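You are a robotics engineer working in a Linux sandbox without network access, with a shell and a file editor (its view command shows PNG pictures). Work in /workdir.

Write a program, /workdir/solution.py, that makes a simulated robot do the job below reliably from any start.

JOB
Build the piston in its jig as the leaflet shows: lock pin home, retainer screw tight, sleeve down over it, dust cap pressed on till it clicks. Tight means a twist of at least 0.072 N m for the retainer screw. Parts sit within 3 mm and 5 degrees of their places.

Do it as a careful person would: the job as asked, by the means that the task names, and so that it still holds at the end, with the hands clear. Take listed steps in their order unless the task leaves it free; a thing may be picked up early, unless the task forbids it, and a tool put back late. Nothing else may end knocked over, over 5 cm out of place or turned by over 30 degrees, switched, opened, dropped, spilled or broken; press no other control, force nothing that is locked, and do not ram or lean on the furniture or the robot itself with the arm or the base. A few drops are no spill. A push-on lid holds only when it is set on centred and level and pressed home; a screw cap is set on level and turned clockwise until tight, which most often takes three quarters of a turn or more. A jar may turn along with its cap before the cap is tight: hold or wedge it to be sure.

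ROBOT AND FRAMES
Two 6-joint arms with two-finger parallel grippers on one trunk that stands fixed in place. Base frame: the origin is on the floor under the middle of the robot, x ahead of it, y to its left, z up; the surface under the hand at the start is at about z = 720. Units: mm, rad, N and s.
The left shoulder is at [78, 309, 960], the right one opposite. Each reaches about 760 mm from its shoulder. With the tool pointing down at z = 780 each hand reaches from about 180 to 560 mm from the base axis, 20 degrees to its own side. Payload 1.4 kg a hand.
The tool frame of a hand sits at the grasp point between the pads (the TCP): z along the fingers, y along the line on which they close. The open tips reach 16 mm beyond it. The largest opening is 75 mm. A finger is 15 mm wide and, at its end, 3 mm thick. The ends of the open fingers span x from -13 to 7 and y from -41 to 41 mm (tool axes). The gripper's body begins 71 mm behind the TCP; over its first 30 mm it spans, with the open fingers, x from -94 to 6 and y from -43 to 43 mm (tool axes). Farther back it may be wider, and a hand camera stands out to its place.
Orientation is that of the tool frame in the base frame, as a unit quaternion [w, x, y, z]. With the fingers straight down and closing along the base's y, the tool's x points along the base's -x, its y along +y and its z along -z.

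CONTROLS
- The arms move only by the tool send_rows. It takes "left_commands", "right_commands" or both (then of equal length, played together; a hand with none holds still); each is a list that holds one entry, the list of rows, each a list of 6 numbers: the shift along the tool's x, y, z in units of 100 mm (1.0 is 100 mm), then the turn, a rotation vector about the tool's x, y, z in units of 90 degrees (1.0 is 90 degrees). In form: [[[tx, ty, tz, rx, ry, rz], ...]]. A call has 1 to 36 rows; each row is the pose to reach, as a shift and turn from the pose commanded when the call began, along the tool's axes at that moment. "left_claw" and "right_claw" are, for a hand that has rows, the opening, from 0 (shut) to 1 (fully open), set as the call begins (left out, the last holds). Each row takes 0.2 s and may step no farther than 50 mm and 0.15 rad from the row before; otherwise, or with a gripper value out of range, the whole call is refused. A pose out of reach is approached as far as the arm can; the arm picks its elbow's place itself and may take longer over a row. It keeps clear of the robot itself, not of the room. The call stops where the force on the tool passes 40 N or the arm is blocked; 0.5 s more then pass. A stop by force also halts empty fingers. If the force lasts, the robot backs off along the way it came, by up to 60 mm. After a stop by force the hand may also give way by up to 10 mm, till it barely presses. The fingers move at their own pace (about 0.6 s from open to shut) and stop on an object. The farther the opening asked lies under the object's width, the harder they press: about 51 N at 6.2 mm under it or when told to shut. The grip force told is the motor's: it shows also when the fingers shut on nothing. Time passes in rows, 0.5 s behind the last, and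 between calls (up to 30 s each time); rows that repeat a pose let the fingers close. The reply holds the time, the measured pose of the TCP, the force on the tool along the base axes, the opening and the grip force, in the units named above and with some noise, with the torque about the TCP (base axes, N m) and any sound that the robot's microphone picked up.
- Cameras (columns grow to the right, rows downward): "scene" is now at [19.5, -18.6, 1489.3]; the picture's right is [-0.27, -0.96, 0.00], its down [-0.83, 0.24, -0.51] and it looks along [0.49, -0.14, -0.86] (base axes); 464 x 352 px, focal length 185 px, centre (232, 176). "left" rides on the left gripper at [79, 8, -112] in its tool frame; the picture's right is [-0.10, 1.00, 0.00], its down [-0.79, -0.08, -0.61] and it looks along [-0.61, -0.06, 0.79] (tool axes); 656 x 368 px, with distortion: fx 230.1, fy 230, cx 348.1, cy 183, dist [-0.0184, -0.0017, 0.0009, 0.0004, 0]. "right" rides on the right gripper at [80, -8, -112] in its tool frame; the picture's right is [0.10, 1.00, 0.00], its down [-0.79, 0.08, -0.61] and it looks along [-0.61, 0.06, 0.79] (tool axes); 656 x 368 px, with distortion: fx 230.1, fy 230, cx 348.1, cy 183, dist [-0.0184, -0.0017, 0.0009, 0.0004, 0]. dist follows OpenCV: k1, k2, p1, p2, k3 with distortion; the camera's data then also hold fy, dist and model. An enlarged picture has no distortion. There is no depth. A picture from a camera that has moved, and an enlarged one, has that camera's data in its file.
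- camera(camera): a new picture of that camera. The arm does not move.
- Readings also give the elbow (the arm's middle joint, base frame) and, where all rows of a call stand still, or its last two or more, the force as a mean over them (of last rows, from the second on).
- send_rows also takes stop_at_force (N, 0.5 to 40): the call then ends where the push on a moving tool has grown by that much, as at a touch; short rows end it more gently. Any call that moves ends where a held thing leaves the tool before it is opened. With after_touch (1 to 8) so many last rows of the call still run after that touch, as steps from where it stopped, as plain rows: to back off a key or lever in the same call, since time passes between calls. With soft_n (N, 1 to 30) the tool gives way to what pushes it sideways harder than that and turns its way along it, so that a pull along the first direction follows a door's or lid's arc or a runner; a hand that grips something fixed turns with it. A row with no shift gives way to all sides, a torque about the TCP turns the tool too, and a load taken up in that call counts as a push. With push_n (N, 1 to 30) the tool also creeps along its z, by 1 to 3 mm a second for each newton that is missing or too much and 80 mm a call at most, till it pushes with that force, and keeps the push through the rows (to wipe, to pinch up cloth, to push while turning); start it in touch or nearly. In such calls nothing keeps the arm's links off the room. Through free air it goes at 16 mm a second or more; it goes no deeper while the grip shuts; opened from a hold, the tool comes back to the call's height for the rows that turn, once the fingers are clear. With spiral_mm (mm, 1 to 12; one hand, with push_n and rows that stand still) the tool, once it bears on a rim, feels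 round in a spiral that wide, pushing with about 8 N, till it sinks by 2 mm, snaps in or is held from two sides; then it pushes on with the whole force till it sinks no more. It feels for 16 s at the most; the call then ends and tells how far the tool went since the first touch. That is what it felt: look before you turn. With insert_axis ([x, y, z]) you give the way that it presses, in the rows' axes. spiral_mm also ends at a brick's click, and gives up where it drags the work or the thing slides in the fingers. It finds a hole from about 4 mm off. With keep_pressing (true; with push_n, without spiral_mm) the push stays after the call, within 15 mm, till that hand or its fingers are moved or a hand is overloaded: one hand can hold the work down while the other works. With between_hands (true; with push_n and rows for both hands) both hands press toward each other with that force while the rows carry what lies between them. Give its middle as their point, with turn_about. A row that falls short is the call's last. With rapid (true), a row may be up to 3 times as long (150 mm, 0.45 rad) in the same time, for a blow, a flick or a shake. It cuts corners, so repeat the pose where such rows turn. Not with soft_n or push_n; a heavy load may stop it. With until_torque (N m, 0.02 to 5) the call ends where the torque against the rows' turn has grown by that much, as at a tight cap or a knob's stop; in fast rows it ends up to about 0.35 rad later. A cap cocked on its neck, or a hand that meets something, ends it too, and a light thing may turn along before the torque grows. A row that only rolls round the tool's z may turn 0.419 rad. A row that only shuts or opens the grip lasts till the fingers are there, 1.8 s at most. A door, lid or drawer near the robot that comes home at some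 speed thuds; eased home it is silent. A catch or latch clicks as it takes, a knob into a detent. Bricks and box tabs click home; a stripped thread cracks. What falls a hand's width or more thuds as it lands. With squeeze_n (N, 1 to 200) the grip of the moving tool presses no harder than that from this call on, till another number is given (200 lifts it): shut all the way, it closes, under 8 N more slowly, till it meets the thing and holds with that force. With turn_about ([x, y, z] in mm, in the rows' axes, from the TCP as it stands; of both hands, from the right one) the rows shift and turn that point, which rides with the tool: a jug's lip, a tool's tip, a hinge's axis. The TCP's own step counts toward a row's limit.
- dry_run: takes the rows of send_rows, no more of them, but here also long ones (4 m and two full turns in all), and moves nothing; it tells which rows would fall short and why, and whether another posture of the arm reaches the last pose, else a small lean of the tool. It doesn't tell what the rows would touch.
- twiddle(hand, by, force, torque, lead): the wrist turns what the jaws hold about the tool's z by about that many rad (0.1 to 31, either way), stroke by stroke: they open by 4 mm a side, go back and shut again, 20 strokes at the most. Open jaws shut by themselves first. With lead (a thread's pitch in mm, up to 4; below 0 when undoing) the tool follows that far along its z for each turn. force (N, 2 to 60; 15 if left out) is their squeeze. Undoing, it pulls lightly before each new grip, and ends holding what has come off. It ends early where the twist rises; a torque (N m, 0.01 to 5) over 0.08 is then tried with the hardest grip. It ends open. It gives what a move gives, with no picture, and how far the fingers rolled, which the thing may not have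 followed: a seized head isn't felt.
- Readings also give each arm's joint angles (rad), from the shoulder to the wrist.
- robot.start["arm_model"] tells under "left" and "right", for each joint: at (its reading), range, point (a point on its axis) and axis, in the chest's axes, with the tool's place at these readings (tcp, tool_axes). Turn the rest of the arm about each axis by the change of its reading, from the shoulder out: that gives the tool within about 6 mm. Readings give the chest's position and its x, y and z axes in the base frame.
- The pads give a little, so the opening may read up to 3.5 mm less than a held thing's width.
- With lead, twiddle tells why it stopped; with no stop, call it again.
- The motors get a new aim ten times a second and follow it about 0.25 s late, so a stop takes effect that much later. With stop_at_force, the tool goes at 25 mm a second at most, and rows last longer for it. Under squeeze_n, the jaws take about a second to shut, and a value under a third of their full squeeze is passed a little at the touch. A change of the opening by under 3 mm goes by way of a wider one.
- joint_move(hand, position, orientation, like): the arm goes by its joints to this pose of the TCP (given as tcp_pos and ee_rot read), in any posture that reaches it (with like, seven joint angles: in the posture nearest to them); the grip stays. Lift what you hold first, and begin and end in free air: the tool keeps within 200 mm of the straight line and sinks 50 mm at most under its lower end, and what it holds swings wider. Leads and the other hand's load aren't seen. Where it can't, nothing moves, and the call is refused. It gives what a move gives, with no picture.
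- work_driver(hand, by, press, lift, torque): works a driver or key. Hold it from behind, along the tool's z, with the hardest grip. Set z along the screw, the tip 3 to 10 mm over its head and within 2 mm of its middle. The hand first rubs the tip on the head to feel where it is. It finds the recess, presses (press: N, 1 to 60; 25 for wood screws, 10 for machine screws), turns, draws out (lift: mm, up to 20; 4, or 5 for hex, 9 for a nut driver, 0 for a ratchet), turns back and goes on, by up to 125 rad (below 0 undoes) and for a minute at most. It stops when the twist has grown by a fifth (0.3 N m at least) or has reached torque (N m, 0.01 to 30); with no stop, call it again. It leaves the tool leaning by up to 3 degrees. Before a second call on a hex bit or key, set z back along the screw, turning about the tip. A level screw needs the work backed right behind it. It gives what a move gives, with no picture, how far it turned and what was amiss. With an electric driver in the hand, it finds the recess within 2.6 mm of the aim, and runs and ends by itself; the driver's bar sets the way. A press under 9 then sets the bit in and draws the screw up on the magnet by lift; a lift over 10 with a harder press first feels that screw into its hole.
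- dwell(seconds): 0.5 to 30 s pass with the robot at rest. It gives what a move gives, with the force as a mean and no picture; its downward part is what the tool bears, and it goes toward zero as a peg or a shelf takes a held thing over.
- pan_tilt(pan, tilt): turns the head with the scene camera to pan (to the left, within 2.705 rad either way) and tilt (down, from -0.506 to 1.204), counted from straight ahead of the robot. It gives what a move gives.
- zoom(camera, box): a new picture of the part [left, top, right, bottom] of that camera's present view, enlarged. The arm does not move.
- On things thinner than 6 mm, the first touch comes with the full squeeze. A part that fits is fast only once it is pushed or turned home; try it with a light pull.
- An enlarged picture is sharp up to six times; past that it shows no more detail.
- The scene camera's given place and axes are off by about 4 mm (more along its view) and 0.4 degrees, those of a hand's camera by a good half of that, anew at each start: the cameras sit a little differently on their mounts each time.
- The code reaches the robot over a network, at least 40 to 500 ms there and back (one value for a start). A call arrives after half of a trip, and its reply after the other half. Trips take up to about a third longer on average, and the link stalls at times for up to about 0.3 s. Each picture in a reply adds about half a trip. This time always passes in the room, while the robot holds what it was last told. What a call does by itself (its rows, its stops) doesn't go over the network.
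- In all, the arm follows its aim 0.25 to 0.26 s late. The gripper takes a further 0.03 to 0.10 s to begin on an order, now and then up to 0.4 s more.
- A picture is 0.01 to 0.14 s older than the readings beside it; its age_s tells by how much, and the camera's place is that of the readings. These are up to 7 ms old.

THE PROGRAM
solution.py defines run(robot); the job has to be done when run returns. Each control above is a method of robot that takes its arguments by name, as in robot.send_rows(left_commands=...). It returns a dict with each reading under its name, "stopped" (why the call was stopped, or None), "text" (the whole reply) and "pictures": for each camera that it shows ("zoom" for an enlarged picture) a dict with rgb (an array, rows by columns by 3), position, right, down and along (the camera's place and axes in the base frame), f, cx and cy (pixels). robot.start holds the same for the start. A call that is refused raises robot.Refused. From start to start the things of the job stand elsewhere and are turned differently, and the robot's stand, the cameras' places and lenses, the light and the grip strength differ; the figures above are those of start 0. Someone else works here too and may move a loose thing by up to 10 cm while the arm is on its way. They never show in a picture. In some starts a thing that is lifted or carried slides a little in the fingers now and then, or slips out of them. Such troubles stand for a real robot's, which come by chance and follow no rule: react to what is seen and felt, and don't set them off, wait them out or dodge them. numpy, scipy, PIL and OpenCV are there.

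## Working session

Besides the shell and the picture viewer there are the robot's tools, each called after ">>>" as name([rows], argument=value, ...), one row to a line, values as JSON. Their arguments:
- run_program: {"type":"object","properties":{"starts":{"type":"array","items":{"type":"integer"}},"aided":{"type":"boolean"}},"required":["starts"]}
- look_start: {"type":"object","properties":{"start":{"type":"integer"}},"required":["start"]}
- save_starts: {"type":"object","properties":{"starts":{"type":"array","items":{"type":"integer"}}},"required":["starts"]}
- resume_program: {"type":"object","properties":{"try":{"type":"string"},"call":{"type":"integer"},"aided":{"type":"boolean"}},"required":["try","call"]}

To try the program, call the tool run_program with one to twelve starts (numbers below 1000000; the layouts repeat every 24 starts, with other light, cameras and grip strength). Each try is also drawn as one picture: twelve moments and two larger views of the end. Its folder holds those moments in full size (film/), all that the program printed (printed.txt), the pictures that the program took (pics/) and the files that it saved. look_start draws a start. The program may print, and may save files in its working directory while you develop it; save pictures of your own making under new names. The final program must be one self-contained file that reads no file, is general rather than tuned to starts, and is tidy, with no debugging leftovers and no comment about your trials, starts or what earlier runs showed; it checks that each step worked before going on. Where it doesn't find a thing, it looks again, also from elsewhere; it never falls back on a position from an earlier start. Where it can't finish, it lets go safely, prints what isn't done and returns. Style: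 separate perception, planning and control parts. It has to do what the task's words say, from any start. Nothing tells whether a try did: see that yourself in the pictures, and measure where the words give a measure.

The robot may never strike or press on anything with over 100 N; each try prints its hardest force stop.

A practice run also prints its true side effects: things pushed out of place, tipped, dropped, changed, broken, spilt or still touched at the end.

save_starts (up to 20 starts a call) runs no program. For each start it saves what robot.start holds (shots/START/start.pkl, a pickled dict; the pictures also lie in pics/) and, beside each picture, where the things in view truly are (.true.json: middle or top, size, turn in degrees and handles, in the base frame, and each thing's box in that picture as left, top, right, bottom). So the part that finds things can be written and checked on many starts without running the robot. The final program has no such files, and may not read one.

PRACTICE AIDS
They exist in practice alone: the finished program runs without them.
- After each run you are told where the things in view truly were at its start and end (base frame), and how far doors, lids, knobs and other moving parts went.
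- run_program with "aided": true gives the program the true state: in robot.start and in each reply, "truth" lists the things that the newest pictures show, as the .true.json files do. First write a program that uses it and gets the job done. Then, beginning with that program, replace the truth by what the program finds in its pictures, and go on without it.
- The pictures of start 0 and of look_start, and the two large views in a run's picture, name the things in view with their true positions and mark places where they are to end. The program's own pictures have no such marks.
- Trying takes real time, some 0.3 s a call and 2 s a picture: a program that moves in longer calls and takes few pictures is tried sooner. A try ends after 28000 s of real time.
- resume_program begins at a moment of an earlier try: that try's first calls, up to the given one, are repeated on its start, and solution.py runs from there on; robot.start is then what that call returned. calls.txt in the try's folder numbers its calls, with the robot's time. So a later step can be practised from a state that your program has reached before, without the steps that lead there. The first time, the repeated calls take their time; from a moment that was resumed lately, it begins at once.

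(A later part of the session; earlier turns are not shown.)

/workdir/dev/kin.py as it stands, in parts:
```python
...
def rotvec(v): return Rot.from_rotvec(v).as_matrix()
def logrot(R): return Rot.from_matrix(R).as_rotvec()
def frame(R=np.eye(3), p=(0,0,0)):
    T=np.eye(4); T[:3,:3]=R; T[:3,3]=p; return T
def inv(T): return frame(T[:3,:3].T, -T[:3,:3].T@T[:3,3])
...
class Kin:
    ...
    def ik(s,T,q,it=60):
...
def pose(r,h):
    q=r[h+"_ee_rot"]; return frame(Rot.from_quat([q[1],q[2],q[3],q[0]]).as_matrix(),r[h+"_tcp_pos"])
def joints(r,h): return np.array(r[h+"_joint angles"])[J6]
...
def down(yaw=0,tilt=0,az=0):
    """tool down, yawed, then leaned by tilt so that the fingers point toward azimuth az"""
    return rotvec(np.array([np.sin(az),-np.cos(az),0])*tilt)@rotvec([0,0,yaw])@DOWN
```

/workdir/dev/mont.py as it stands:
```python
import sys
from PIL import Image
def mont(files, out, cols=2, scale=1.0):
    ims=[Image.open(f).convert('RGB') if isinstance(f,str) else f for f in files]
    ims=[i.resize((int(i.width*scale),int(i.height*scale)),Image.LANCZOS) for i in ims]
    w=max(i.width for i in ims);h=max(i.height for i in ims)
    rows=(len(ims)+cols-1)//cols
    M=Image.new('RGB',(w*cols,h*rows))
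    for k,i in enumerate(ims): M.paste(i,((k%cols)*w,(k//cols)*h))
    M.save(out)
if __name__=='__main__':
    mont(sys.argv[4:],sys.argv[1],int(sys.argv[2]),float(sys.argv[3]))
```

```bash
cd /workdir; cat > dev/ex.py <<'EOF'
import numpy as np, pickle, cv2
from kin import *
from PIL import Image
np.set_printoptions(precision=2,suppress=True,linewidth=160)
def quat(R):
    q=Rot.from_matrix(R).as_quat(); return [float(q[3]),float(q[0]),float(q[1]),float(q[2])]
def proj(p,X):
    d=np.atleast_2d(X)-p["position"]; z=d@p["along"]
    return np.c_[p["cx"]+p["f"]*(d@p["right"])/z, p["cy"]+p["f"]*(d@p["down"])/z]
def campose(p): return frame(Rot.from_matrix(np.array([p["right"],p["down"],p["along"]]).T).as_matrix(),p["position"])
class Ex:
    def __init__(s,robot):
        s.r=robot; s.start=robot.start
        if "arm_model" not in s.start: s.start=pickle.load(open('/workdir/shots/4/start.pkl','rb'))
        s.last=robot.start
        s.K={h:Kin(s.start,h) for h in ("left","right")}
        s.mount={h:inv(pose(s.start,h))@campose(s.start["pictures"][h]) for h in s.K}
        s.cmd={h:pose(s.last,h) for h in s.K}
        s.log=[]
    def call(s,name,**k):
        r=getattr(s.r,name)(**k)
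        if "clock" in r: s.last=r
        s.log.append((name,k,{a:b for a,b in r.items() if a!="pictures"}))
        return r
    def save(s): pickle.dump(s.log,open("log.pkl","wb"))
    def T(s,h): return pose(s.last,h)
    def q(s,h): return joints(s.last,h)
    def jm(s,h,T):
        r=s.call("joint_move",hand=h,position=[float(x) for x in T[:3,3]],orientation=quat(T[:3,:3])); s.cmd[h]=T.copy(); return r
    def rows(s,h,Ts,claw=None,**k):
        rows=[]
        for T in Ts:
            D=inv(s.cmd[h])@T
            rows.append([float(x) for x in np.r_[D[:3,3]/100,logrot(D[:3,:3])/(np.pi/2)]])
        k[h+"_commands"]=[rows]
        if claw is not None: k[h+"_claw"]=claw
        r=s.call("send_rows",**k); s.cmd[h]=Ts[-1].copy()
        return r
    def line(s,h,T,step=30,claw=None,hold=0,**k):
        A=s.cmd[h]; w=logrot(T[:3,:3]@A[:3,:3].T); d=T[:3,3]-A[:3,3]
        n=int(max(1,np.ceil(np.linalg.norm(d)/step),np.ceil(np.linalg.norm(w)/0.12)))
        Ts=[frame(rotvec(w*t)@A[:3,:3],A[:3,3]+d*t) for t in np.arange(1,n+1)/n]+[T]*hold
        for i in range(0,len(Ts),36): r=s.rows(h,Ts[i:i+36],claw,**k)
        return r
    def zoom(s,name,cam,P,half):
        if cam=="scene": p=s.scene
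        else:
            C=s.T(cam)@s.mount[cam]; p0=s.start["pictures"][cam]
            p=dict(p0,position=C[:3,3],right=C[:3,0],down=C[:3,1],along=C[:3,2])
        H,W=p["rgb"].shape[:2]
        u,v=proj(p,P)[0]; hh=half*p["f"]/((np.array(P)-p["position"])@p["along"]); hw=hh*W/H
        u=np.clip(u,hw,W-hw); v=np.clip(v,hh,H-hh)
        r=s.call("zoom",camera=cam,box=[int(u-hw),int(v-hh),int(u+hw),int(v+hh)])
        z=r["pictures"]["zoom"]; z["tool"]=None if cam=="scene" else s.T(cam); z["q"]=None if cam=="scene" else s.q(cam)
        Image.fromarray(z["rgb"]).save(name+".png"); pickle.dump(z,open(name+".pkl","wb"))
        return z
    def cam(s,name,cam):
        z=s.call("camera",camera=cam)["pictures"][cam]
        z["tool"]=None if cam=="scene" else s.T(cam); z["q"]=None if cam=="scene" else s.q(cam)
        if cam=="scene": s.scene=z
        Image.fromarray(z["rgb"]).save(name+".png"); pickle.dump(z,open(name+".pkl","wb"))
        return z
    def view(s,name,h,P,R,at,half):
        T=frame(R,np.array(P)-R@np.array(at))
        q,e=s.K[h].ik(T,[0,0.3,1.5,1.2,1.57,0],200)
        if e>1: print(name,"unreachable",e,q); return
        try: s.jm(h,T)
        except s.r.Refused as e: print(name,e); return
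        s.zoom(name,h,P,half)
EOF
cat > solution.py <<'EOF'
import sys; sys.path.insert(0,'/workdir/dev')
from ex import *
D=np.radians
def run(robot):
    e=Ex(robot)
    e.cam("scene","scene")
    for n,P in dict(jig=[500,-100,760],drv=[600,-350,800],drvtop=[600,-350,900],board=[413,-312,740],rod=[714,178,740],fork=[530,100,740]).items():
        e.zoom("s_"+n,"scene",P,90)
    J=[500,-100,760]
    e.view("jig_a","right",J,down(0),[10,0,130],110)
    e.view("jig_b","right",J,down(0,D(30),0),[10,0,120],100)
    e.view("jig_c","right",J,down(D(25),D(45),D(25)),[10,0,120],100)
    e.view("jig_d","right",[500,-100,790],down(D(25),D(-12),D(25)),[30,0,70],45)
    e.view("jig_e","right",J,down(D(90),D(15),D(25)),[10,0,120],100)
    e.view("board_a","right",[413,-312,740],down(0),[10,0,120],80)
    e.view("board_b","right",[413,-325,745],down(0,D(45),0),[-10,0,110],50)
    e.view("drv_a","right",[600,-350,840],down(0,D(50),0),[-10,0,200],170)
    e.view("screw_a","right",[522,-408,730],down(D(-15),D(30),D(-15)),[0,0,80],30)
    e.jm("right",frame(down(0),[300,-400,950]))
    e.view("pin_a","left",[397,-10,730],down(D(-20)),[10,0,70],50)
    e.view("rest_a","left",[470,50,730],down(D(-20),D(15),D(-20)),[10,0,80],60)
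    e.view("cap_a","left",[468,115,730],down(D(-20),D(45),D(-20)),[-10,0,100],40)
    e.view("fork_a","left",[580,100,760],down(D(-20),D(35),D(-20)),[0,0,100],60)
    e.view("sleeve_a","left",[473,316,750],down(0,D(35),0),[0,0,100],50)
    e.view("rod_a","left",[714,178,740],down(D(-10),D(45),D(-10)),[0,0,90],60)
    e.save()
EOF
```

```text
(no output)
```

>>> run_program(starts=[4])

```text
start 4: the program ran to its end; ended at 31 s after 34 calls; force stops 0; side effects: none; picture: runs/006_start4/film.png
truly, at the start (base frame, mm): piston rod middle [714.0, 178.0, 741.0], turned -143.0 degrees; lock pin middle [397.0, -10.0, 729.0], turned -172.0 degrees; cup seal middle [416.0, -287.0, 745.0], turned -97.0 degrees; cup retainer middle [407.0, -366.0, 745.0], turned -97.0 degrees; flanged sleeve middle [473.0, 316.0, 746.0], turned -46.0 degrees; retainer screw middle [522.0, -408.0, 728.0], turned 131.0 degrees; dust cap middle [468.0, 115.0, 730.0], turned 26.0 degrees; white seal board middle [413.0, -312.0, 733.0], turned -97.0 degrees; electric cross screwdriver middle [599.0, -350.0, 879.0], turned -90.0 degrees; way bar (green end pushed in: it drives in; red: o middle [594.0, -350.0, 828.0], slid to 5.0 (shut -5.0, open 5.0); electric cross screwdriver shaft middle [600.0, -350.0, 775.0], turned to -0.0 degrees (shut 0.0, open 360.0)
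truly, at the end (base frame, mm): piston rod middle [714.0, 178.0, 741.0], turned -143.0 degrees; lock pin middle [397.0, -10.0, 729.0], turned -172.0 degrees; cup seal middle [416.0, -287.0, 745.0], turned -97.0 degrees; cup retainer middle [407.0, -366.0, 745.0], turned -97.0 degrees; flanged sleeve middle [473.0, 316.0, 746.0], turned -46.0 degrees; retainer screw middle [522.0, -408.0, 728.0], turned 131.0 degrees; dust cap middle [468.0, 115.0, 730.0], turned 26.0 degrees; piston fork middle [580.0, 100.0, 758.0], turned -90.0 degrees; white seal board middle [413.0, -312.0, 733.0], turned -97.0 degrees; electric cross screwdriver middle [599.0, -350.0, 879.0], turned -90.0 degrees; way bar (green end pushed in: it drives in; red: o middle [594.0, -350.0, 828.0], slid to 5.0 (shut -5.0, open 5.0); leaflet middle [764.0, -146.0, 853.0], turned -90.0 degrees; electric cross screwdriver shaft middle [600.0, -350.0, 775.0], turned to -0.0 degrees (shut 0.0, open 360.0); yellow retainers bin middle [880.0, 520.0, 765.0], turned -88.0 degrees
truly, parts that move: way bar (green end pushed in: it drives in; red: o slides from -5 (shut) to 5 (open) mm: 5 at the start, 5 to 5 on the way, 5 at the end; electric cross screwdriver shaft turns from 0 (shut) to 360 (open) degrees: -0 at the start, -0 to -0 on the way, -0 at the end
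jig_a unreachable 22.472117114715555 [0.38 1.34 0.03 1.54 1.57 0.39]
jig_d unreachable 68.92868798145821 [ 0.43  1.44  0.03  1.54  1.57 -0.01]
```

```bash
cd /workdir/runs/006_start4; python3 ../../dev/mont.py /tmp/a.png 3 1.1 s_jig.png s_drv.png s_drvtop.png s_board.png s_rod.png s_fork.png;  python3 ../../dev/mont.py /tmp/b.png 2 1.0 jig_b.png jig_c.png jig_e.png board_a.png board_b.png drv_a.png; python3 ../../dev/mont.py /tmp/c.png 2 1.0 screw_a.png pin_a.png rest_a.png cap_a.png fork_a.png sleeve_a.png rod_a.png
```

```text
(no output)
```

View /tmp/a.png

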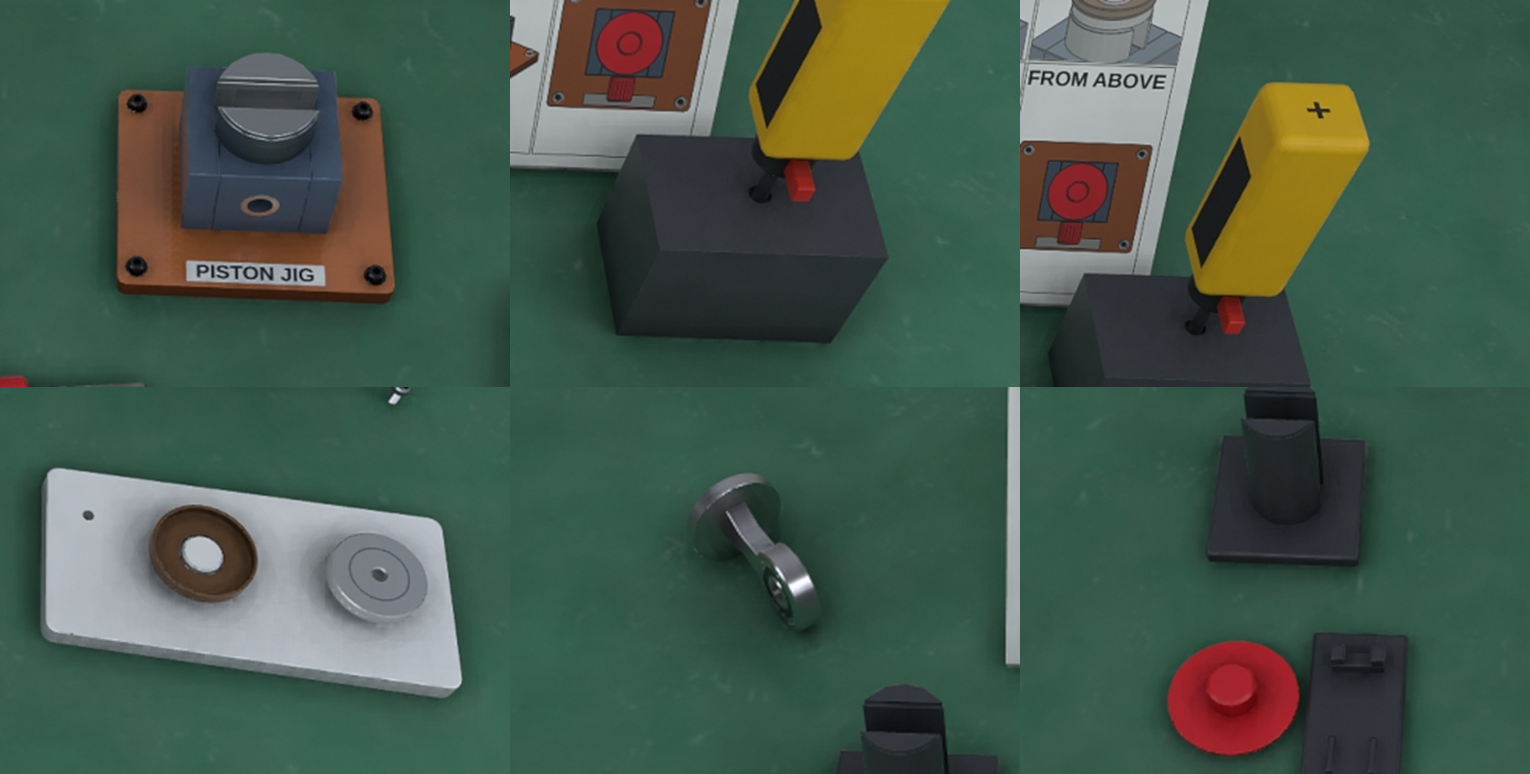

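View /tmp/b.png

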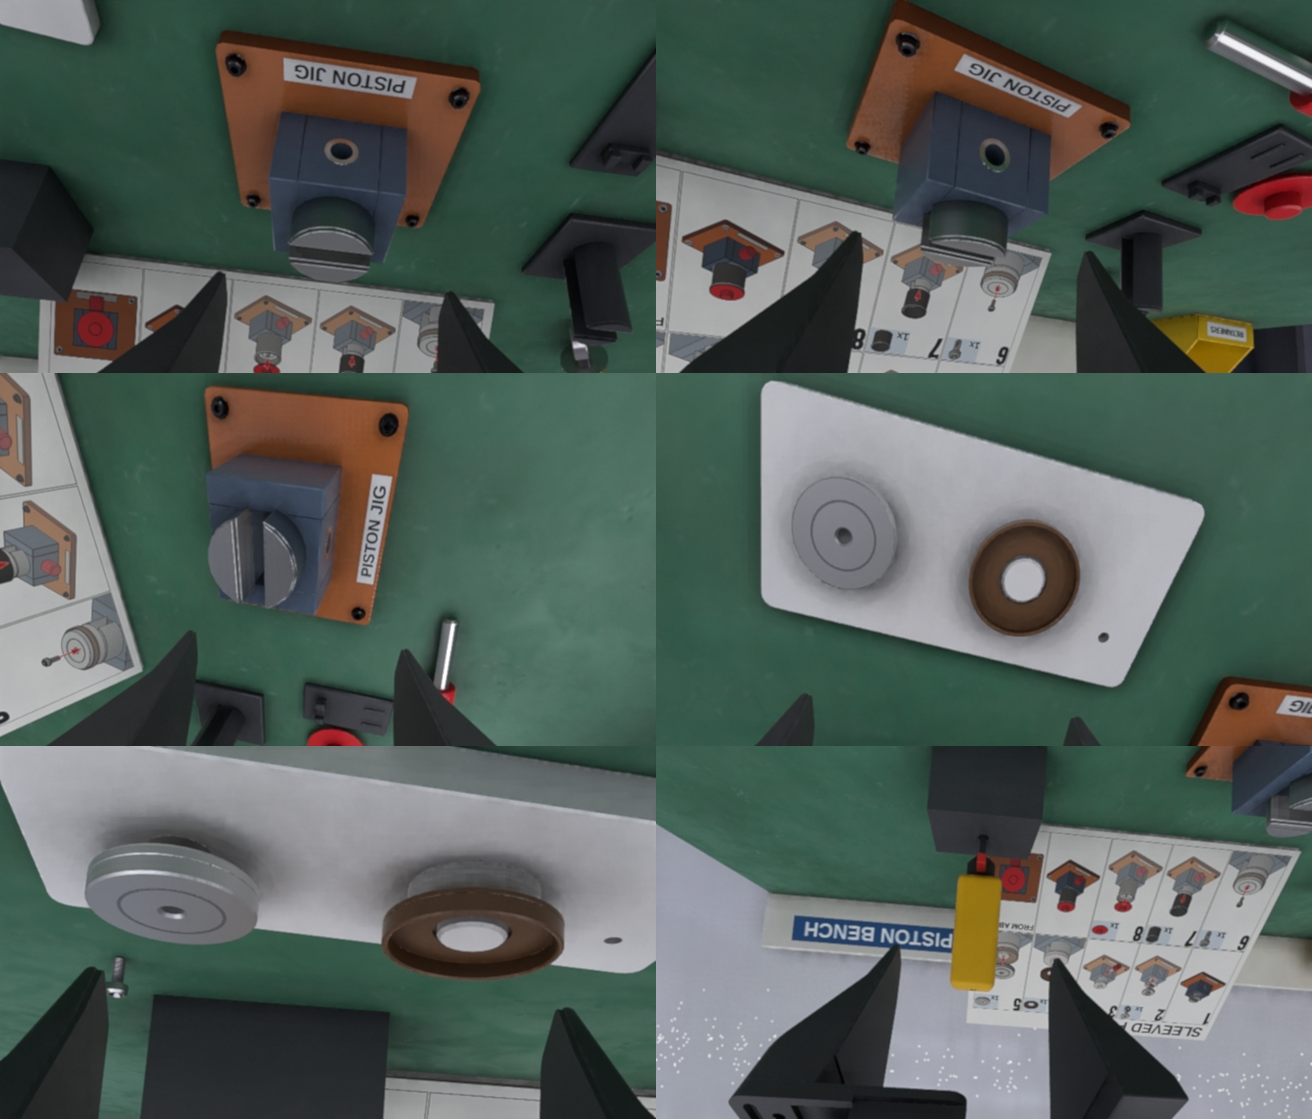

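View /tmp/c.png

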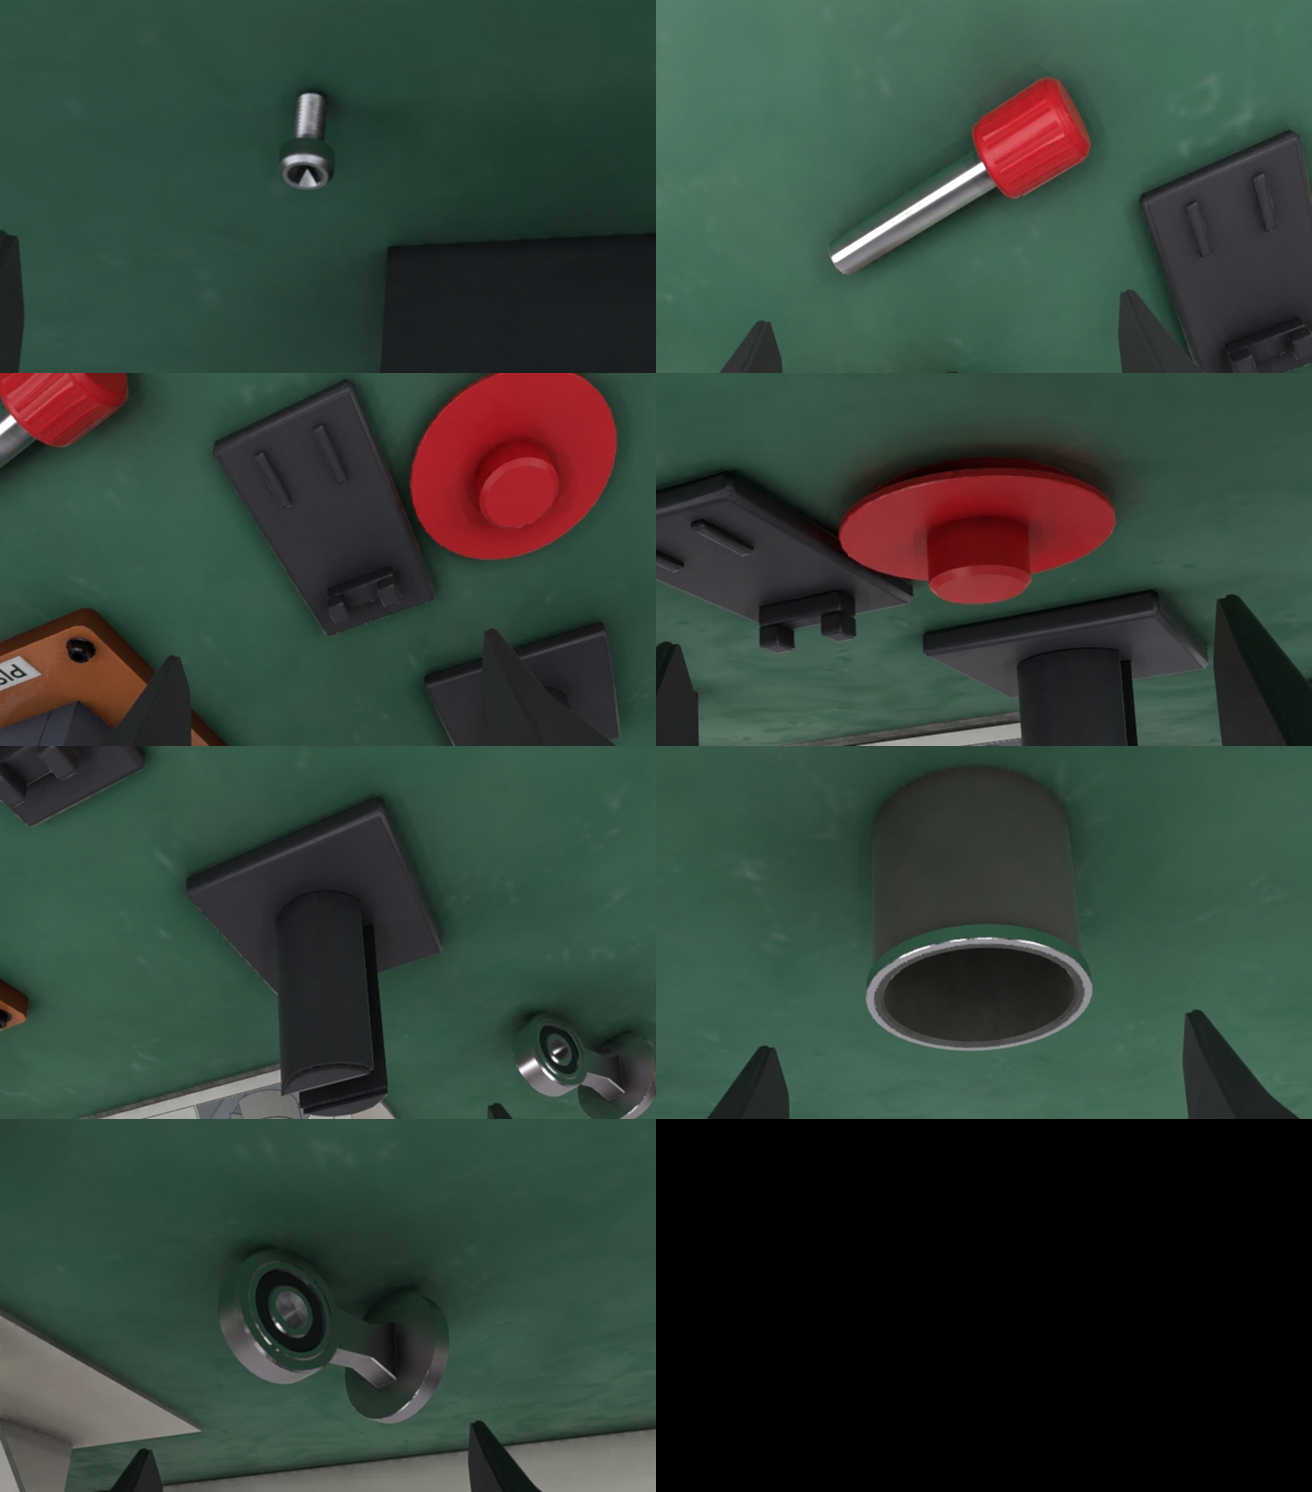

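```bash
cd /workdir
cd dev; python3 - <<'EOF'
import pickle,numpy as np
from ex import *
def bp(p,uv,z=None,x=None):
    d=p['along']+p['right']*(uv[0]-p['cx'])/p['f']+p['down']*(uv[1]-p['cy'])/p['f']
    t=(z-p['position'][2])/d[2] if z is not None else (x-p['position'][0])/d[0]
    return p['position']+t*d
p=pickle.load(open('../runs/006_start4/s_jig.pkl','rb'))
for uv in [(118,90),(380,99),(394,293),(117,283),(137,103),(363,112),(375,275),(136,267),(187,261),(325,286)]: print(uv,bp(p,np.array(uv)/1.1,730))
print('foot',bp(p,np.array((390,303))/1.1,720))
for uv in [(183,228),(331,233)]: print(uv,bp(p,np.array(uv)/1.1,730))
x=bp(p,np.array((183,228))/1.1,730)[0]
for uv in [(189,173),(341,178),(259,205),(240,205),(278,205),(220,175),(313,177)]: print(uv,bp(p,np.array(uv)/1.1,x=x))
z=bp(p,np.array((189,173))/1.1,x=x)[2]
for uv in [(186,66),(335,72),(266,163)]: print(uv,bp(p,np.array(uv)/1.1,z))
for z in [795,800]:
  for uv in [(217,95),(319,98),(268,53),(267,141),(267,80),(267,110)]: print(uv,bp(p,np.array(uv)/1.1,z))
EOF
```

```text
(118, 90) [581.39 -33.82 730.  ]
(380, 99) [ 581.2  -165.56  730.  ]
(394, 293) [ 468.86 -164.09  730.  ]
(117, 283) [468.94 -34.02 730.  ]
(137, 103) [573.71 -43.4  730.  ]
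(363, 112) [ 572.81 -156.48  730.  ]
(375, 275) [ 478.31 -155.86  730.  ]
(136, 267) [478.06 -42.97 730.  ]
(187, 261) [482.37 -67.17 730.  ]
(325, 286) [ 471.33 -131.91  730.  ]
foot [ 469.12 -163.97  720.  ]
(183, 228) [500.74 -65.52 730.  ]
(331, 233) [ 500.83 -136.41  730.  ]
(189, 173) [500.74 -64.36 777.88]
(341, 178) [ 500.74 -133.9   778.04]
(259, 205) [500.74 -99.32 752.76]
(240, 205) [500.74 -90.47 752.19]
(278, 205) [ 500.74 -108.16  753.33]
(220, 175) [500.74 -78.65 777.1 ]
(313, 177) [ 500.74 -121.1   778.07]
(186, 66) [561.98 -63.85 777.88]
(335, 72) [ 561.32 -134.71  777.88]
(266, 163) [507.72 -99.9  777.88]
(217, 95) [533.03 -76.29 795.  ]
(319, 98) [ 533.25 -123.18  795.  ]
(268, 53) [ 558.29 -100.71  795.  ]
(267, 141) [508.21 -98.34 795.  ]
(267, 80) [542.57 -99.65 795.  ]
(267, 110) [525.48 -99.   795.  ]
(217, 95) [529.39 -75.72 800.  ]
(319, 98) [ 529.61 -122.27  800.  ]
(268, 53) [554.47 -99.97 800.  ]
(267, 141) [504.75 -97.61 800.  ]
(267, 80) [538.86 -98.91 800.  ]
(267, 110) [521.9  -98.27 800.  ]
```

```bash
cd /workdir/dev; cat > vis.py <<'EOF'
import numpy as np, cv2
from kin import *
from scipy.spatial import ConvexHull
def apply(T,P): return np.asarray(P,float)@T[:3,:3].T+T[:3,3]
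def unit(v): v=np.asarray(v,float); return v/np.linalg.norm(v,axis=-1,keepdims=True)
def twist(x): return frame(rotvec(x[3:]),x[:3])
def untwist(T): return np.r_[T[:3,3],logrot(T[:3,:3])]
I4=np.eye(4)
class Solid:
    def __init__(s,pts,shrink=0.35):
        h=ConvexHull(pts); e=np.unique(np.round(h.equations,5),axis=0)
        s.n=e[:,:3]; s.d=e[:,3]+shrink; s.pts=np.asarray(pts,float)[h.vertices]
    def hides(s,eye,P):
        a=s.n@eye+s.d; b=P@s.n.T+s.d
        t=a/np.where(np.abs(a-b)<1e-9,1e-9,a-b)
        tin=np.where((a>0)&(b<=0),t,0).max(1); tout=np.where((a<=0)&(b>0),t,1).min(1)
        return (tin<tout)&~((a>0)&(b>0)).any(1)
class Shape:
    def __init__(s,gap=2.0):
        s.gap=gap; s.P=np.zeros((0,3)); s.D=np.zeros((0,3)); s.W=np.zeros(0); s.walls=[]; s.solids=[]
    def add(s,P,D,w):
        s.P=np.vstack([s.P,P]); s.D=np.vstack([s.D,D]); s.W=np.r_[s.W,np.full(len(P),w)]
    def line(s,a,b,w=1,n=None):
        a=np.array(a,float);b=np.array(b,float); n=n or max(2,int(np.linalg.norm(b-a)/s.gap))
        s.add(a+(b-a)*((np.arange(n)+.5)/n)[:,None],np.tile(unit(b-a),(n,1)),w)
    def circle(s,r,z,T=I4,w=1,arc=(0,2*np.pi),n=None):
        n=n or max(8,int(r*(arc[1]-arc[0])/s.gap)); a=arc[0]+(arc[1]-arc[0])*(np.arange(n)+.5)/n
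        s.add(apply(T,np.c_[r*np.cos(a),r*np.sin(a),np.full(n,z)]),np.c_[-np.sin(a),np.cos(a),0*a]@T[:3,:3].T,w)
    def wall(s,r,z0,z1,T=I4,w=1,n=None):
        s.walls.append((r,z0,z1,T,w,n or max(2,int((z1-z0)/s.gap))))
    def drum(s,r,z0,z1,T=I4):
        a=np.arange(24)*np.pi/12
        s.solids.append(Solid(apply(T,np.vstack([np.c_[r*np.cos(a),r*np.sin(a),np.full(24,z)] for z in (z0,z1)]))))
    def block(s,lo,hi,T=I4):
        s.solids.append(Solid(apply(T,[[x,y,z] for x in (lo[0],hi[0]) for y in (lo[1],hi[1]) for z in (lo[2],hi[2])])))
    def edges(s,eye):
        P,D,W=[s.P],[s.D],[s.W]
        for r,z0,z1,T,w,n in s.walls:
            e=(eye-T[:3,3])@T[:3,:3]; rho=np.hypot(e[0],e[1])
            z=z0+(z1-z0)*(np.arange(n)+.5)/n
            for sg in (-1,1):
                a=np.arctan2(e[1],e[0])+sg*np.arccos(min(1,r/max(rho,1e-6)))
                P.append(apply(T,np.c_[np.full(n,r*np.cos(a)),np.full(n,r*np.sin(a)),z])); D.append(np.tile(T[:3,2],(n,1))); W.append(np.full(n,w*(rho>r*1.05)))
        return np.vstack(P),np.vstack(D),np.concatenate(W)
    def hides(s,eye,P):
        m=np.zeros(len(P),bool)
        for o in s.solids: m|=o.hides(eye,P)
        return m
class View:
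    def __init__(s,p,pose=None):
        s.rgb=p["rgb"]; s.f=p["f"]; s.c=np.array([p["cx"],p["cy"]])-0.5
        s.pose=frame(Rot.from_matrix(np.array([p["right"],p["down"],p["along"]]).T).as_matrix(),p["position"]) if pose is None else pose
        s.h,s.w=s.rgb.shape[:2]
        g=np.log(cv2.GaussianBlur(s.rgb.astype(np.float32),(0,0),0.9)+25)
        m=g.mean(2,keepdims=True)
        s.img=np.ascontiguousarray(m+2.0*(g-m))
        s.screens=[]
    def pix(s,Pc): return s.c+s.f*Pc[...,:2]/np.maximum(Pc[...,2:],1)
    def project(s,P): return s.pix(apply(inv(s.pose),P))
    def ray(s,uv):
        uv=np.asarray(uv,float); return unit(np.concatenate([(uv-s.c)/s.f,np.ones(uv.shape[:-1]+(1,))],-1)@s.pose[:3,:3].T)
    def on_level(s,uv,z):
        d=s.ray(uv); return s.pose[:3,3]+d*((z-s.pose[2,3])/d[...,2:])
    def sample(s,img,uv):
        uv=uv.astype(np.float32); return cv2.remap(img,uv[...,0],uv[...,1],cv2.INTER_LINEAR,borderMode=cv2.BORDER_REPLICATE)
    def outline(s,shape,T,all=False):
        M=inv(s.pose)@T; eye=inv(M)[:3,3]
        P,D,W=shape.edges(eye)
        Pc=apply(M,P); uv=s.pix(Pc); t=s.pix(Pc+0.1*D@M[:3,:3].T)-uv
        L=np.linalg.norm(t,axis=1)+1e-9; t/=L[:,None]
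        ok=(W>0)&(Pc[:,2]>20)&(uv>2).all(1)&(uv[:,0]<s.w-3)&(uv[:,1]<s.h-3)&(L*Pc[:,2]/s.f>0.02)
        i=np.flatnonzero(ok); i=i[~shape.hides(eye,P[i])]
        for other,To in s.screens:
            i=i[~other.hides(apply(inv(To),s.pose[:3,3]),apply(inv(To)@T,P[i]))]
        n=np.c_[-t[:,1],t[:,0]]
        if all: return i,P,uv,n,W
        return P[i],uv[i],n[i],W[i]
    def seek(s,uv,n,reach):
        """offset along n to the likeliest edge, and its strength"""
        L=int(np.ceil(reach))+2; k=np.arange(-L,L+0.1,0.5); t=np.c_[n[:,1],-n[:,0]]
        prof=sum(s.sample(s.img,uv[:,None]+k[None,:,None]*n[:,None]+j*t[:,None]) for j in (-1.5,0,1.5))/3
        g=np.linalg.norm(prof[:,2:]-prof[:,:-2],axis=2); k=k[1:-1]
        peak=(g[:,1:-1]>=g[:,2:])&(g[:,1:-1]>g[:,:-2]); kk=k[1:-1]
        sc=np.where(peak,np.sqrt(np.minimum(g[:,1:-1],0.25))*np.exp(-0.5*(kk/(0.7*reach))**2),0)
        j=sc.argmax(1); r=np.arange(len(j)); a,b,c=g[r,j],g[r,j+1],g[r,j+2]
        off=kk[j]+0.5*np.clip(0.5*(a-c)/np.minimum(a-2*b+c,-1e-9),-.5,.5)
        return off,np.where(sc[r,j]>0,b,0)
    def responses(s,scale):
        im=cv2.resize(s.img,None,fx=1/scale,fy=1/scale,interpolation=cv2.INTER_AREA)
        gx=cv2.Sobel(im,cv2.CV_32F,1,0)/8; gy=cv2.Sobel(im,cv2.CV_32F,0,1)/8
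        xx,yy,xy=(gx*gx).sum(2),(gy*gy).sum(2),(gx*gy).sum(2)
        out=[]
        for a in np.arange(12)*np.pi/12:
            c,n=np.cos(a),np.sin(a); al=np.sqrt(np.maximum(c*c*xx+n*n*yy+2*c*n*xy,0)); ac=np.sqrt(np.maximum(xx+yy-al*al,0))
            d=np.maximum(al-ac,0); out.append(cv2.dilate((d/(d+0.04)).astype(np.float32),np.ones((2,2),np.uint8)))
        return out
def slide(view,shape,poses,reach,scale=3):
    """best of the poses, each slid across the picture by up to reach px"""
    R=int(np.ceil(reach/scale)); maps=[np.pad(m,R+1,constant_values=0.1) for m in view.responses(scale)]
    res=[]
    for T in poses:
        P,uv,n,W=view.outline(shape,T)
        if len(P)<10: continue
        st=max(1,len(P)//200); acc=np.zeros((2*R+1,2*R+1),np.float32)
        b=np.round(np.arctan2(n[::st,1],n[::st,0])/(np.pi/12)).astype(int)%12; ij=np.round((uv[::st]+0.5)/scale).astype(int)+1
        for (x,y),k,w in zip(ij,b,W[::st]):
            sl=maps[k][y:y+2*R+1,x:x+2*R+1]
            if sl.shape==acc.shape: acc+=w*sl
        y,x=np.unravel_index(acc.argmax(),acc.shape)
        c=uv.mean(0); a=view.ray(c); d=view.ray(c+(np.array([x,y])-R)*scale)
        Q=rotvec(np.cross(a,d)); e=view.pose[:3,3]
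        res.append((acc.max()/W[::st].sum(),frame(Q,e-Q@e)@T))
    return sorted(res,key=lambda r:-r[0])
def fit(views,shape,T,sigma=(20,20,20,.2,.2,.2),reaches=(10,7,5,4,3,2.5,2,2),prior=None):
    prior=T if prior is None else prior
    Lam=np.diag(1/np.array(sigma,float)**2) if np.ndim(sigma)==1 else sigma
    H=Lam; q=0
    for reach in reaches:
        obs=[]
        for v in views:
            P,uv,n,W=v.outline(shape,T)
            if len(P)<5: continue
            off,g=v.seek(uv,n,reach); obs.append((v,P,uv+off[:,None]*n,n,W,g))
        if not obs: return T,0.,Lam
        for it in range(3):
            H=Lam.copy(); b=-Lam@untwist(inv(prior)@T); good=tot=0
            for v,P,m,n,W,g in obs:
                M=inv(v.pose)@T; Pc=apply(M,P); r=((m-v.pix(Pc))*n).sum(1)
                a=np.c_[n,-(n*Pc[:,:2]).sum(1)/Pc[:,2]]*(v.f/Pc[:,2:])@M[:3,:3]
                J=np.c_[a,np.cross(P,a)]
                w=W*g/(g+0.04)/(1+(r/(0.35*reach))**2)**2*0.25
                H+=J.T@(J*w[:,None]); b+=J.T@(w*r)
                good+=(W*(np.abs(r)<1.5)*(g>0.02)).sum(); tot+=W.sum()
            T=T@twist(np.linalg.solve(H,b)); q=good/tot
    return T,q,H
def draw(v,shape,T,scale=2,img=None,col=(255,255,0),crop=False):
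    im=cv2.resize(v.rgb,None,fx=scale,fy=scale,interpolation=cv2.INTER_CUBIC) if img is None else img
    P,uv,n,W=v.outline(shape,T)
    for p in (uv+.5)*scale-.5: cv2.circle(im,(int(round(p[0])),int(round(p[1]))),1 if scale>1.5 else 0,col,-1)
    if crop:
        lo=np.maximum((uv.min(0)-15)*scale,0).astype(int); hi=((uv.max(0)+15)*scale).astype(int); im=im[lo[1]:hi[1],lo[0]:hi[0]]
    return im
EOF
cat > calib.py <<'EOF'
"""bundle fit of shape parameters and per-view poses"""
from vis import *
from scipy.optimize import least_squares
import pickle
from PIL import Image
from mont import mont
def load(f): return View(pickle.load(open(f,'rb')))
def bundle(make,par,free,views,Ts,reaches=(8,6,4,3,2,2),psig=3.):
    par=dict(par); Ts=list(Ts); p0=dict(par)
    for reach in reaches:
        sh=make(par); obs=[]
        for v,T in zip(views,Ts):
            i,P,uv,n,W=v.outline(sh,T,all=True); off,g=v.seek(uv[i],n[i],reach)
            obs.append((i,uv[i]+off[:,None]*n[i],n[i],W[i]*g/(g+0.04)))
        def res(sh,k,T):
            v=views[k]; i,m,n,w=obs[k]; M=inv(v.pose)@T
            return ((m-v.pix(apply(M,sh.edges(inv(M)[:3,3])[0][i])))*n).sum(1)
        for it in range(3):
            sh=make(par); shs=[make({**par,f:par[f]+0.01}) for f in free]
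            N=len(free)+6*len(views); H=np.eye(N)*1e-6; b=np.zeros(N)
            for j,f in enumerate(free): H[j,j]+=1/psig**2; b[j]+=(p0[f]-par[f])/psig**2
            rms=[]
            for k,T in enumerate(Ts):
                r=res(sh,k,T); J=np.zeros((len(r),N))
                for j,s in enumerate(shs): J[:,j]=-(res(s,k,T)-r)/0.01
                for j in range(6):
                    e=np.zeros(6); e[j]=0.01 if j<3 else 1e-4; J[:,len(free)+6*k+j]=-(res(sh,k,T@twist(e))-r)/e[j]
                w=obs[k][3]/(1+(r/(0.35*reach))**2)**2
                H+=J.T@(J*w[:,None]); b+=J.T@(w*r); rms.append(np.mean(np.abs(r)<1))
            x=np.linalg.solve(H,b)
            for j,f in enumerate(free): par[f]+=x[j]
            Ts=[T@twist(x[len(free)+6*k:len(free)+6*k+6]) for k,T in enumerate(Ts)]
    sd=np.sqrt(np.diag(np.linalg.inv(H)))
    print(' '.join(f"{f}={par[f]:.2f}({sd[j]:.2f})" for j,f in enumerate(free))); print('inl',np.round(rms,2))
    return par,Ts
EOF
cat > jigm.py <<'EOF'
from vis import *
FACE=rotvec([0,np.pi/2,0])
JP=dict(px0=-61,px1=51,py=65.5,pz=10,bx=30,by=35,bz=58,hz=33,ro=9,ri=6,pr=23.5,top=80,sl=8,lx0=-58.5,lx1=-47.5,ly=32,ch=0.8,sx0=-52,sx1=42,sy=56.5,sr=4.5,sz=12)
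def jig(p):
    s=Shape(); g=type('G',(),p)
    for z in (g.pz,0):
        w=1 if z else 0.3
        for y in (-g.py,g.py): s.line([g.px0+7,y,z],[g.px1-7,y,z],w,n=25)
        for x in (g.px0,g.px1): s.line([x,-g.py+7,z],[x,g.py-7,z],w,n=30)
    s.block([g.px0,-g.py,-5],[g.px1,g.py,g.pz])
    for y in (-g.ly,g.ly): s.line([g.lx0,y,g.pz],[g.lx1,y,g.pz],n=8)
    for x in (g.lx0,g.lx1): s.line([x,-g.ly,g.pz],[x,g.ly,g.pz],n=20)
    for y in (-g.by,g.by): s.line([-g.bx+2,y,g.bz],[g.bx-2,y,g.bz],n=20); s.line([-g.bx+2,y,g.pz],[g.bx-2,y,g.pz],n=20)
    for x in (-g.bx,g.bx):
        s.line([x,-g.by+2,g.bz],[x,g.by-2,g.bz],n=24); s.line([x,-g.by+2,g.pz],[x,g.by-2,g.pz],n=24)
        for y in (-g.by,g.by): s.line([x,y,g.pz+2],[x,y,g.bz-2],n=18)
    s.block([-g.bx,-g.by,0],[g.bx,g.by,g.bz])
    H=frame(FACE,[0,0,g.hz])
    s.circle(g.ro,-g.bx,H,n=32); s.circle(g.ri,-g.bx,H,n=24)
    s.wall(g.pr,g.bz+1,g.top-1,n=10); s.drum(g.pr,g.bz-2,g.top)
    for a in (0,np.pi):
        s.circle(g.pr,g.top-g.ch,arc=(a-1.15,a+1.15),n=30); s.circle(g.pr,g.bz,arc=(a-1.15,a+1.15),n=30)
    for x in (-g.sl,g.sl): s.line([x,-19,g.top],[x,19,g.top],n=16)
    return s
EOF
python3 - <<'EOF'
from calib import *; from jigm import *
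np.set_printoptions(precision=2,suppress=True)
vs=[load(f'../runs/006_start4/{n}.pkl') for n in ['s_jig','jig_b','jig_c','jig_e']]
T0=frame(p=[530,-100,720]); sh=jig(JP); Ts=[]
for v in vs:
    c=[frame(rotvec(v.pose[:3,2]*a),T0[:3,3]) for a in np.radians([-6,-3,0,3,6])]
    r=slide(v,sh,c,90); T,q,H=fit([v],sh,r[0][1],reaches=(14,12,10,8,6,4,3)); print(r[0][0],q,untwist(T)*[1,1,1,57,57,57]); Ts.append(T)
par,Ts=bundle(jig,JP,[k for k in JP if k not in('py','sx0','sx1','sy','sr','sz')],vs,Ts)
for T in Ts: print(untwist(T)*[1,1,1,57,57,57])
mont([Image.fromarray(draw(v,jig(par),T,2,crop=True)) for v,T in zip(vs,Ts)],'/tmp/a.png',2)
EOF
```

```text
0.8874593411256024 0.936269915651359 [526.95 -98.99 725.11  -0.04   0.12  -0.13]
0.8270897602140246 0.8920704845814978 [518.47 -96.59 719.68   1.66  -0.     0.49]
0.8271674519160364 0.8786952089704383 [519.92 -96.79 724.04   1.36  -1.08   1.13]
0.8335912837885283 0.8856868395773295 [520.87 -95.66 722.3    1.87   0.39   1.29]
px0=-62.50(0.13) px1=50.63(0.24) pz=9.05(0.21) bx=30.72(0.09) by=34.94(0.05) bz=56.64(0.26) hz=32.34(0.25) ro=9.15(0.08) ri=5.46(0.08) pr=23.72(0.06) top=78.86(0.27) sl=7.66(0.09) lx0=-59.70(0.13) lx1=-47.82(0.13) ly=32.91(0.08) ch=0.19(0.11)
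inl [0.93 0.91 0.88 0.84]
[528.68 -99.17 724.46   0.06  -0.12  -0.11]
[519.59 -96.61 720.46   1.66  -0.48   0.5 ]
[520.78 -96.65 724.85   1.3   -1.12   1.15]
[522.19 -95.21 721.23   1.52   0.07   1.15]
```

View /tmp/a.png

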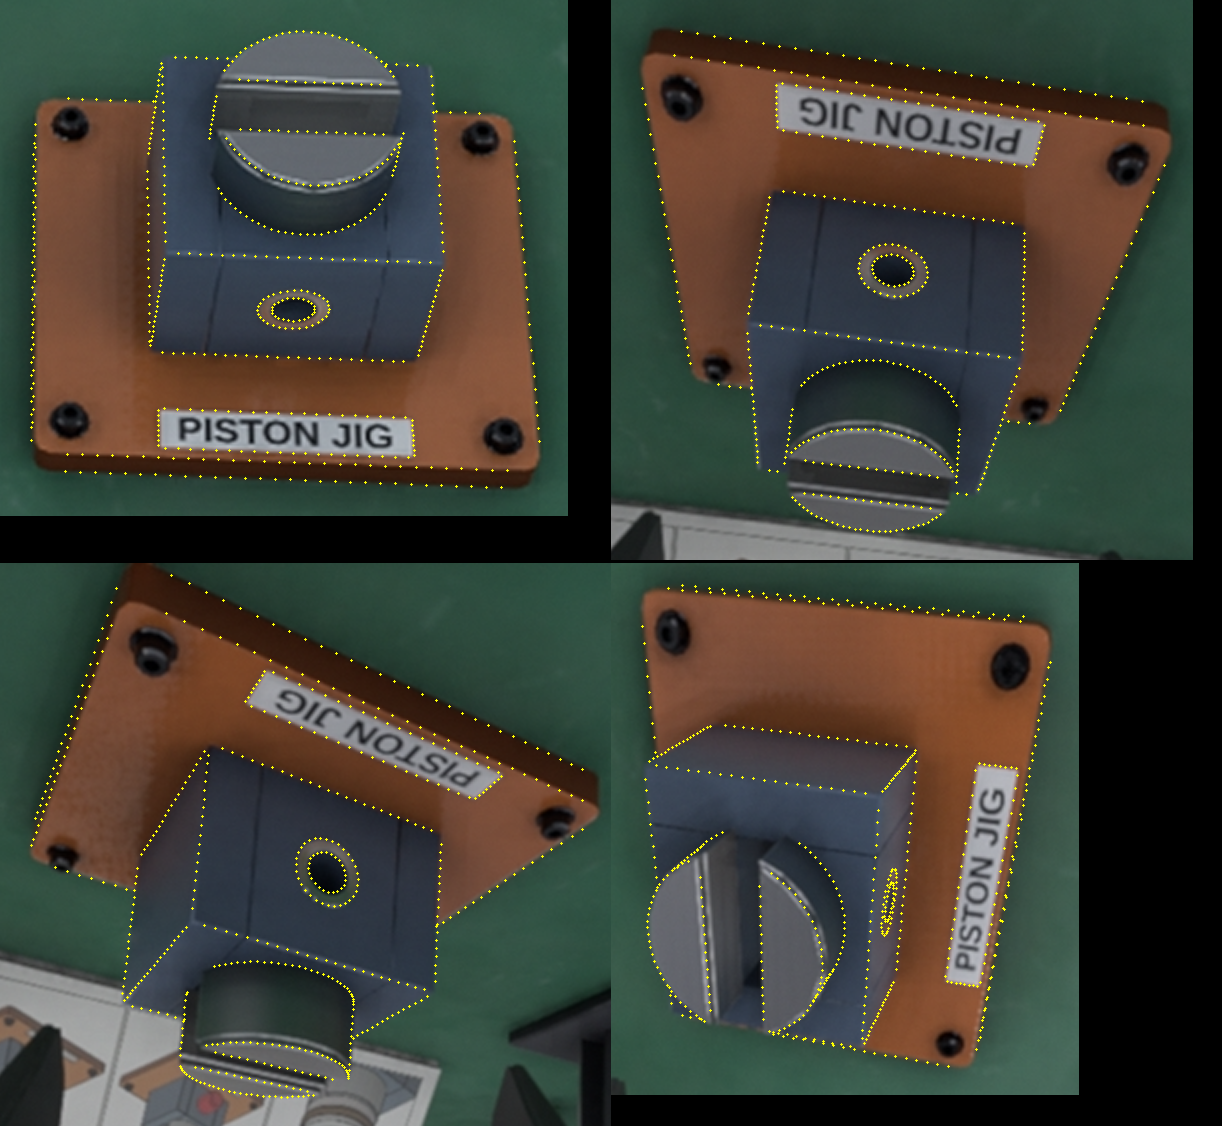

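```bash
cd /workdir; cat >> dev/ex.py <<'EOF'
    def jrows(s,h,q1,hold=0,**k):
        K=s.K[h]; q0,_=K.ik(s.cmd[h],s.q(h)); n=1
        while True:
            Ts=[K.fk(q0+(q1-q0)*t) for t in np.linspace(0,1,n+1)]
            if all(np.linalg.norm(b[:3,3]-a[:3,3])<45 and np.linalg.norm(logrot(b[:3,:3]@a[:3,:3].T))<0.14 for a,b in zip(Ts,Ts[1:])): break
            n+=1
        Ts=Ts[1:]+[Ts[-1]]*hold
        for i in range(0,len(Ts),36): r=s.rows(h,Ts[i:i+36],**k)
        return r
EOF
cat > solution.py <<'EOF'
import sys; sys.path.insert(0,'/workdir/dev')
from ex import *
D=np.radians
def run(robot):
    e=Ex(robot)
    tr={t["name"]:t for t in robot.start["truth"]}
    drv=np.array(tr["electric cross screwdriver"]["centre"]); J=np.array([drv[0]-69,drv[1]+250,760])
    rng=np.random.default_rng(int(abs(J[1]))+1)
    home={h:frame(down(0),[260,y,980]) for h,y in (("left",430),("right",-430))}
    for h in home: e.jm(h,home[h])
    e.cam("scene","scene"); e.zoom("s_jig","scene",J,85)
    for h in ("right","left"):
        n=0
        while n<36:
            base=np.array([60,300 if h=="left" else -300]); a0=np.arctan2(*(J[:2]-base)[::-1])
            R=down(a0+rng.uniform(-1.8,1.8),rng.uniform(0,1.0),a0+rng.uniform(-1.5,1.5))
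            d=rng.uniform(100,230); at=np.array([rng.uniform(0,50),rng.uniform(-.3,.3)*(d+110),d])
            T=frame(R,J-R@at)
            q,err=e.K[h].ik(T,[0,0.3,1.5,1.2,1.57,0],100)
            pts=np.array([[0,0,16],[-94,0,-71],[90,0,-110],[0,0,-100]])@R.T+T[:3,3]
            lim=e.K[h].lim
            if err>0.1 or (q<lim[:,0]+0.08).any() or (q>lim[:,1]-0.08).any() or q[2]<0.25 or pts[:,2].min()<840 or np.linalg.norm(pts[:,:2]-drv[:2],axis=1).min()<130 or pts[:,0].max()>J[0]+80: continue
            e.jrows(h,q,hold=2)
            e.zoom(f"{h}{n:02d}",h,J,110)
            e.call("dwell",seconds=0.5)
            n+=1
        e.jm(h,home[h])
        for c in (1.0,0.6,0.3,0.0):
            e.rows(h,[e.cmd[h]]*4,claw=c); e.cam(f"{h}_f{int(c*10)}",h); z=e.zoom(f"{h}_z{int(c*10)}",h,e.T(h)[:3,3],50); print(e.last[h+"_gripper_width"])
    e.save()
EOF
```

```text
(no output)
```

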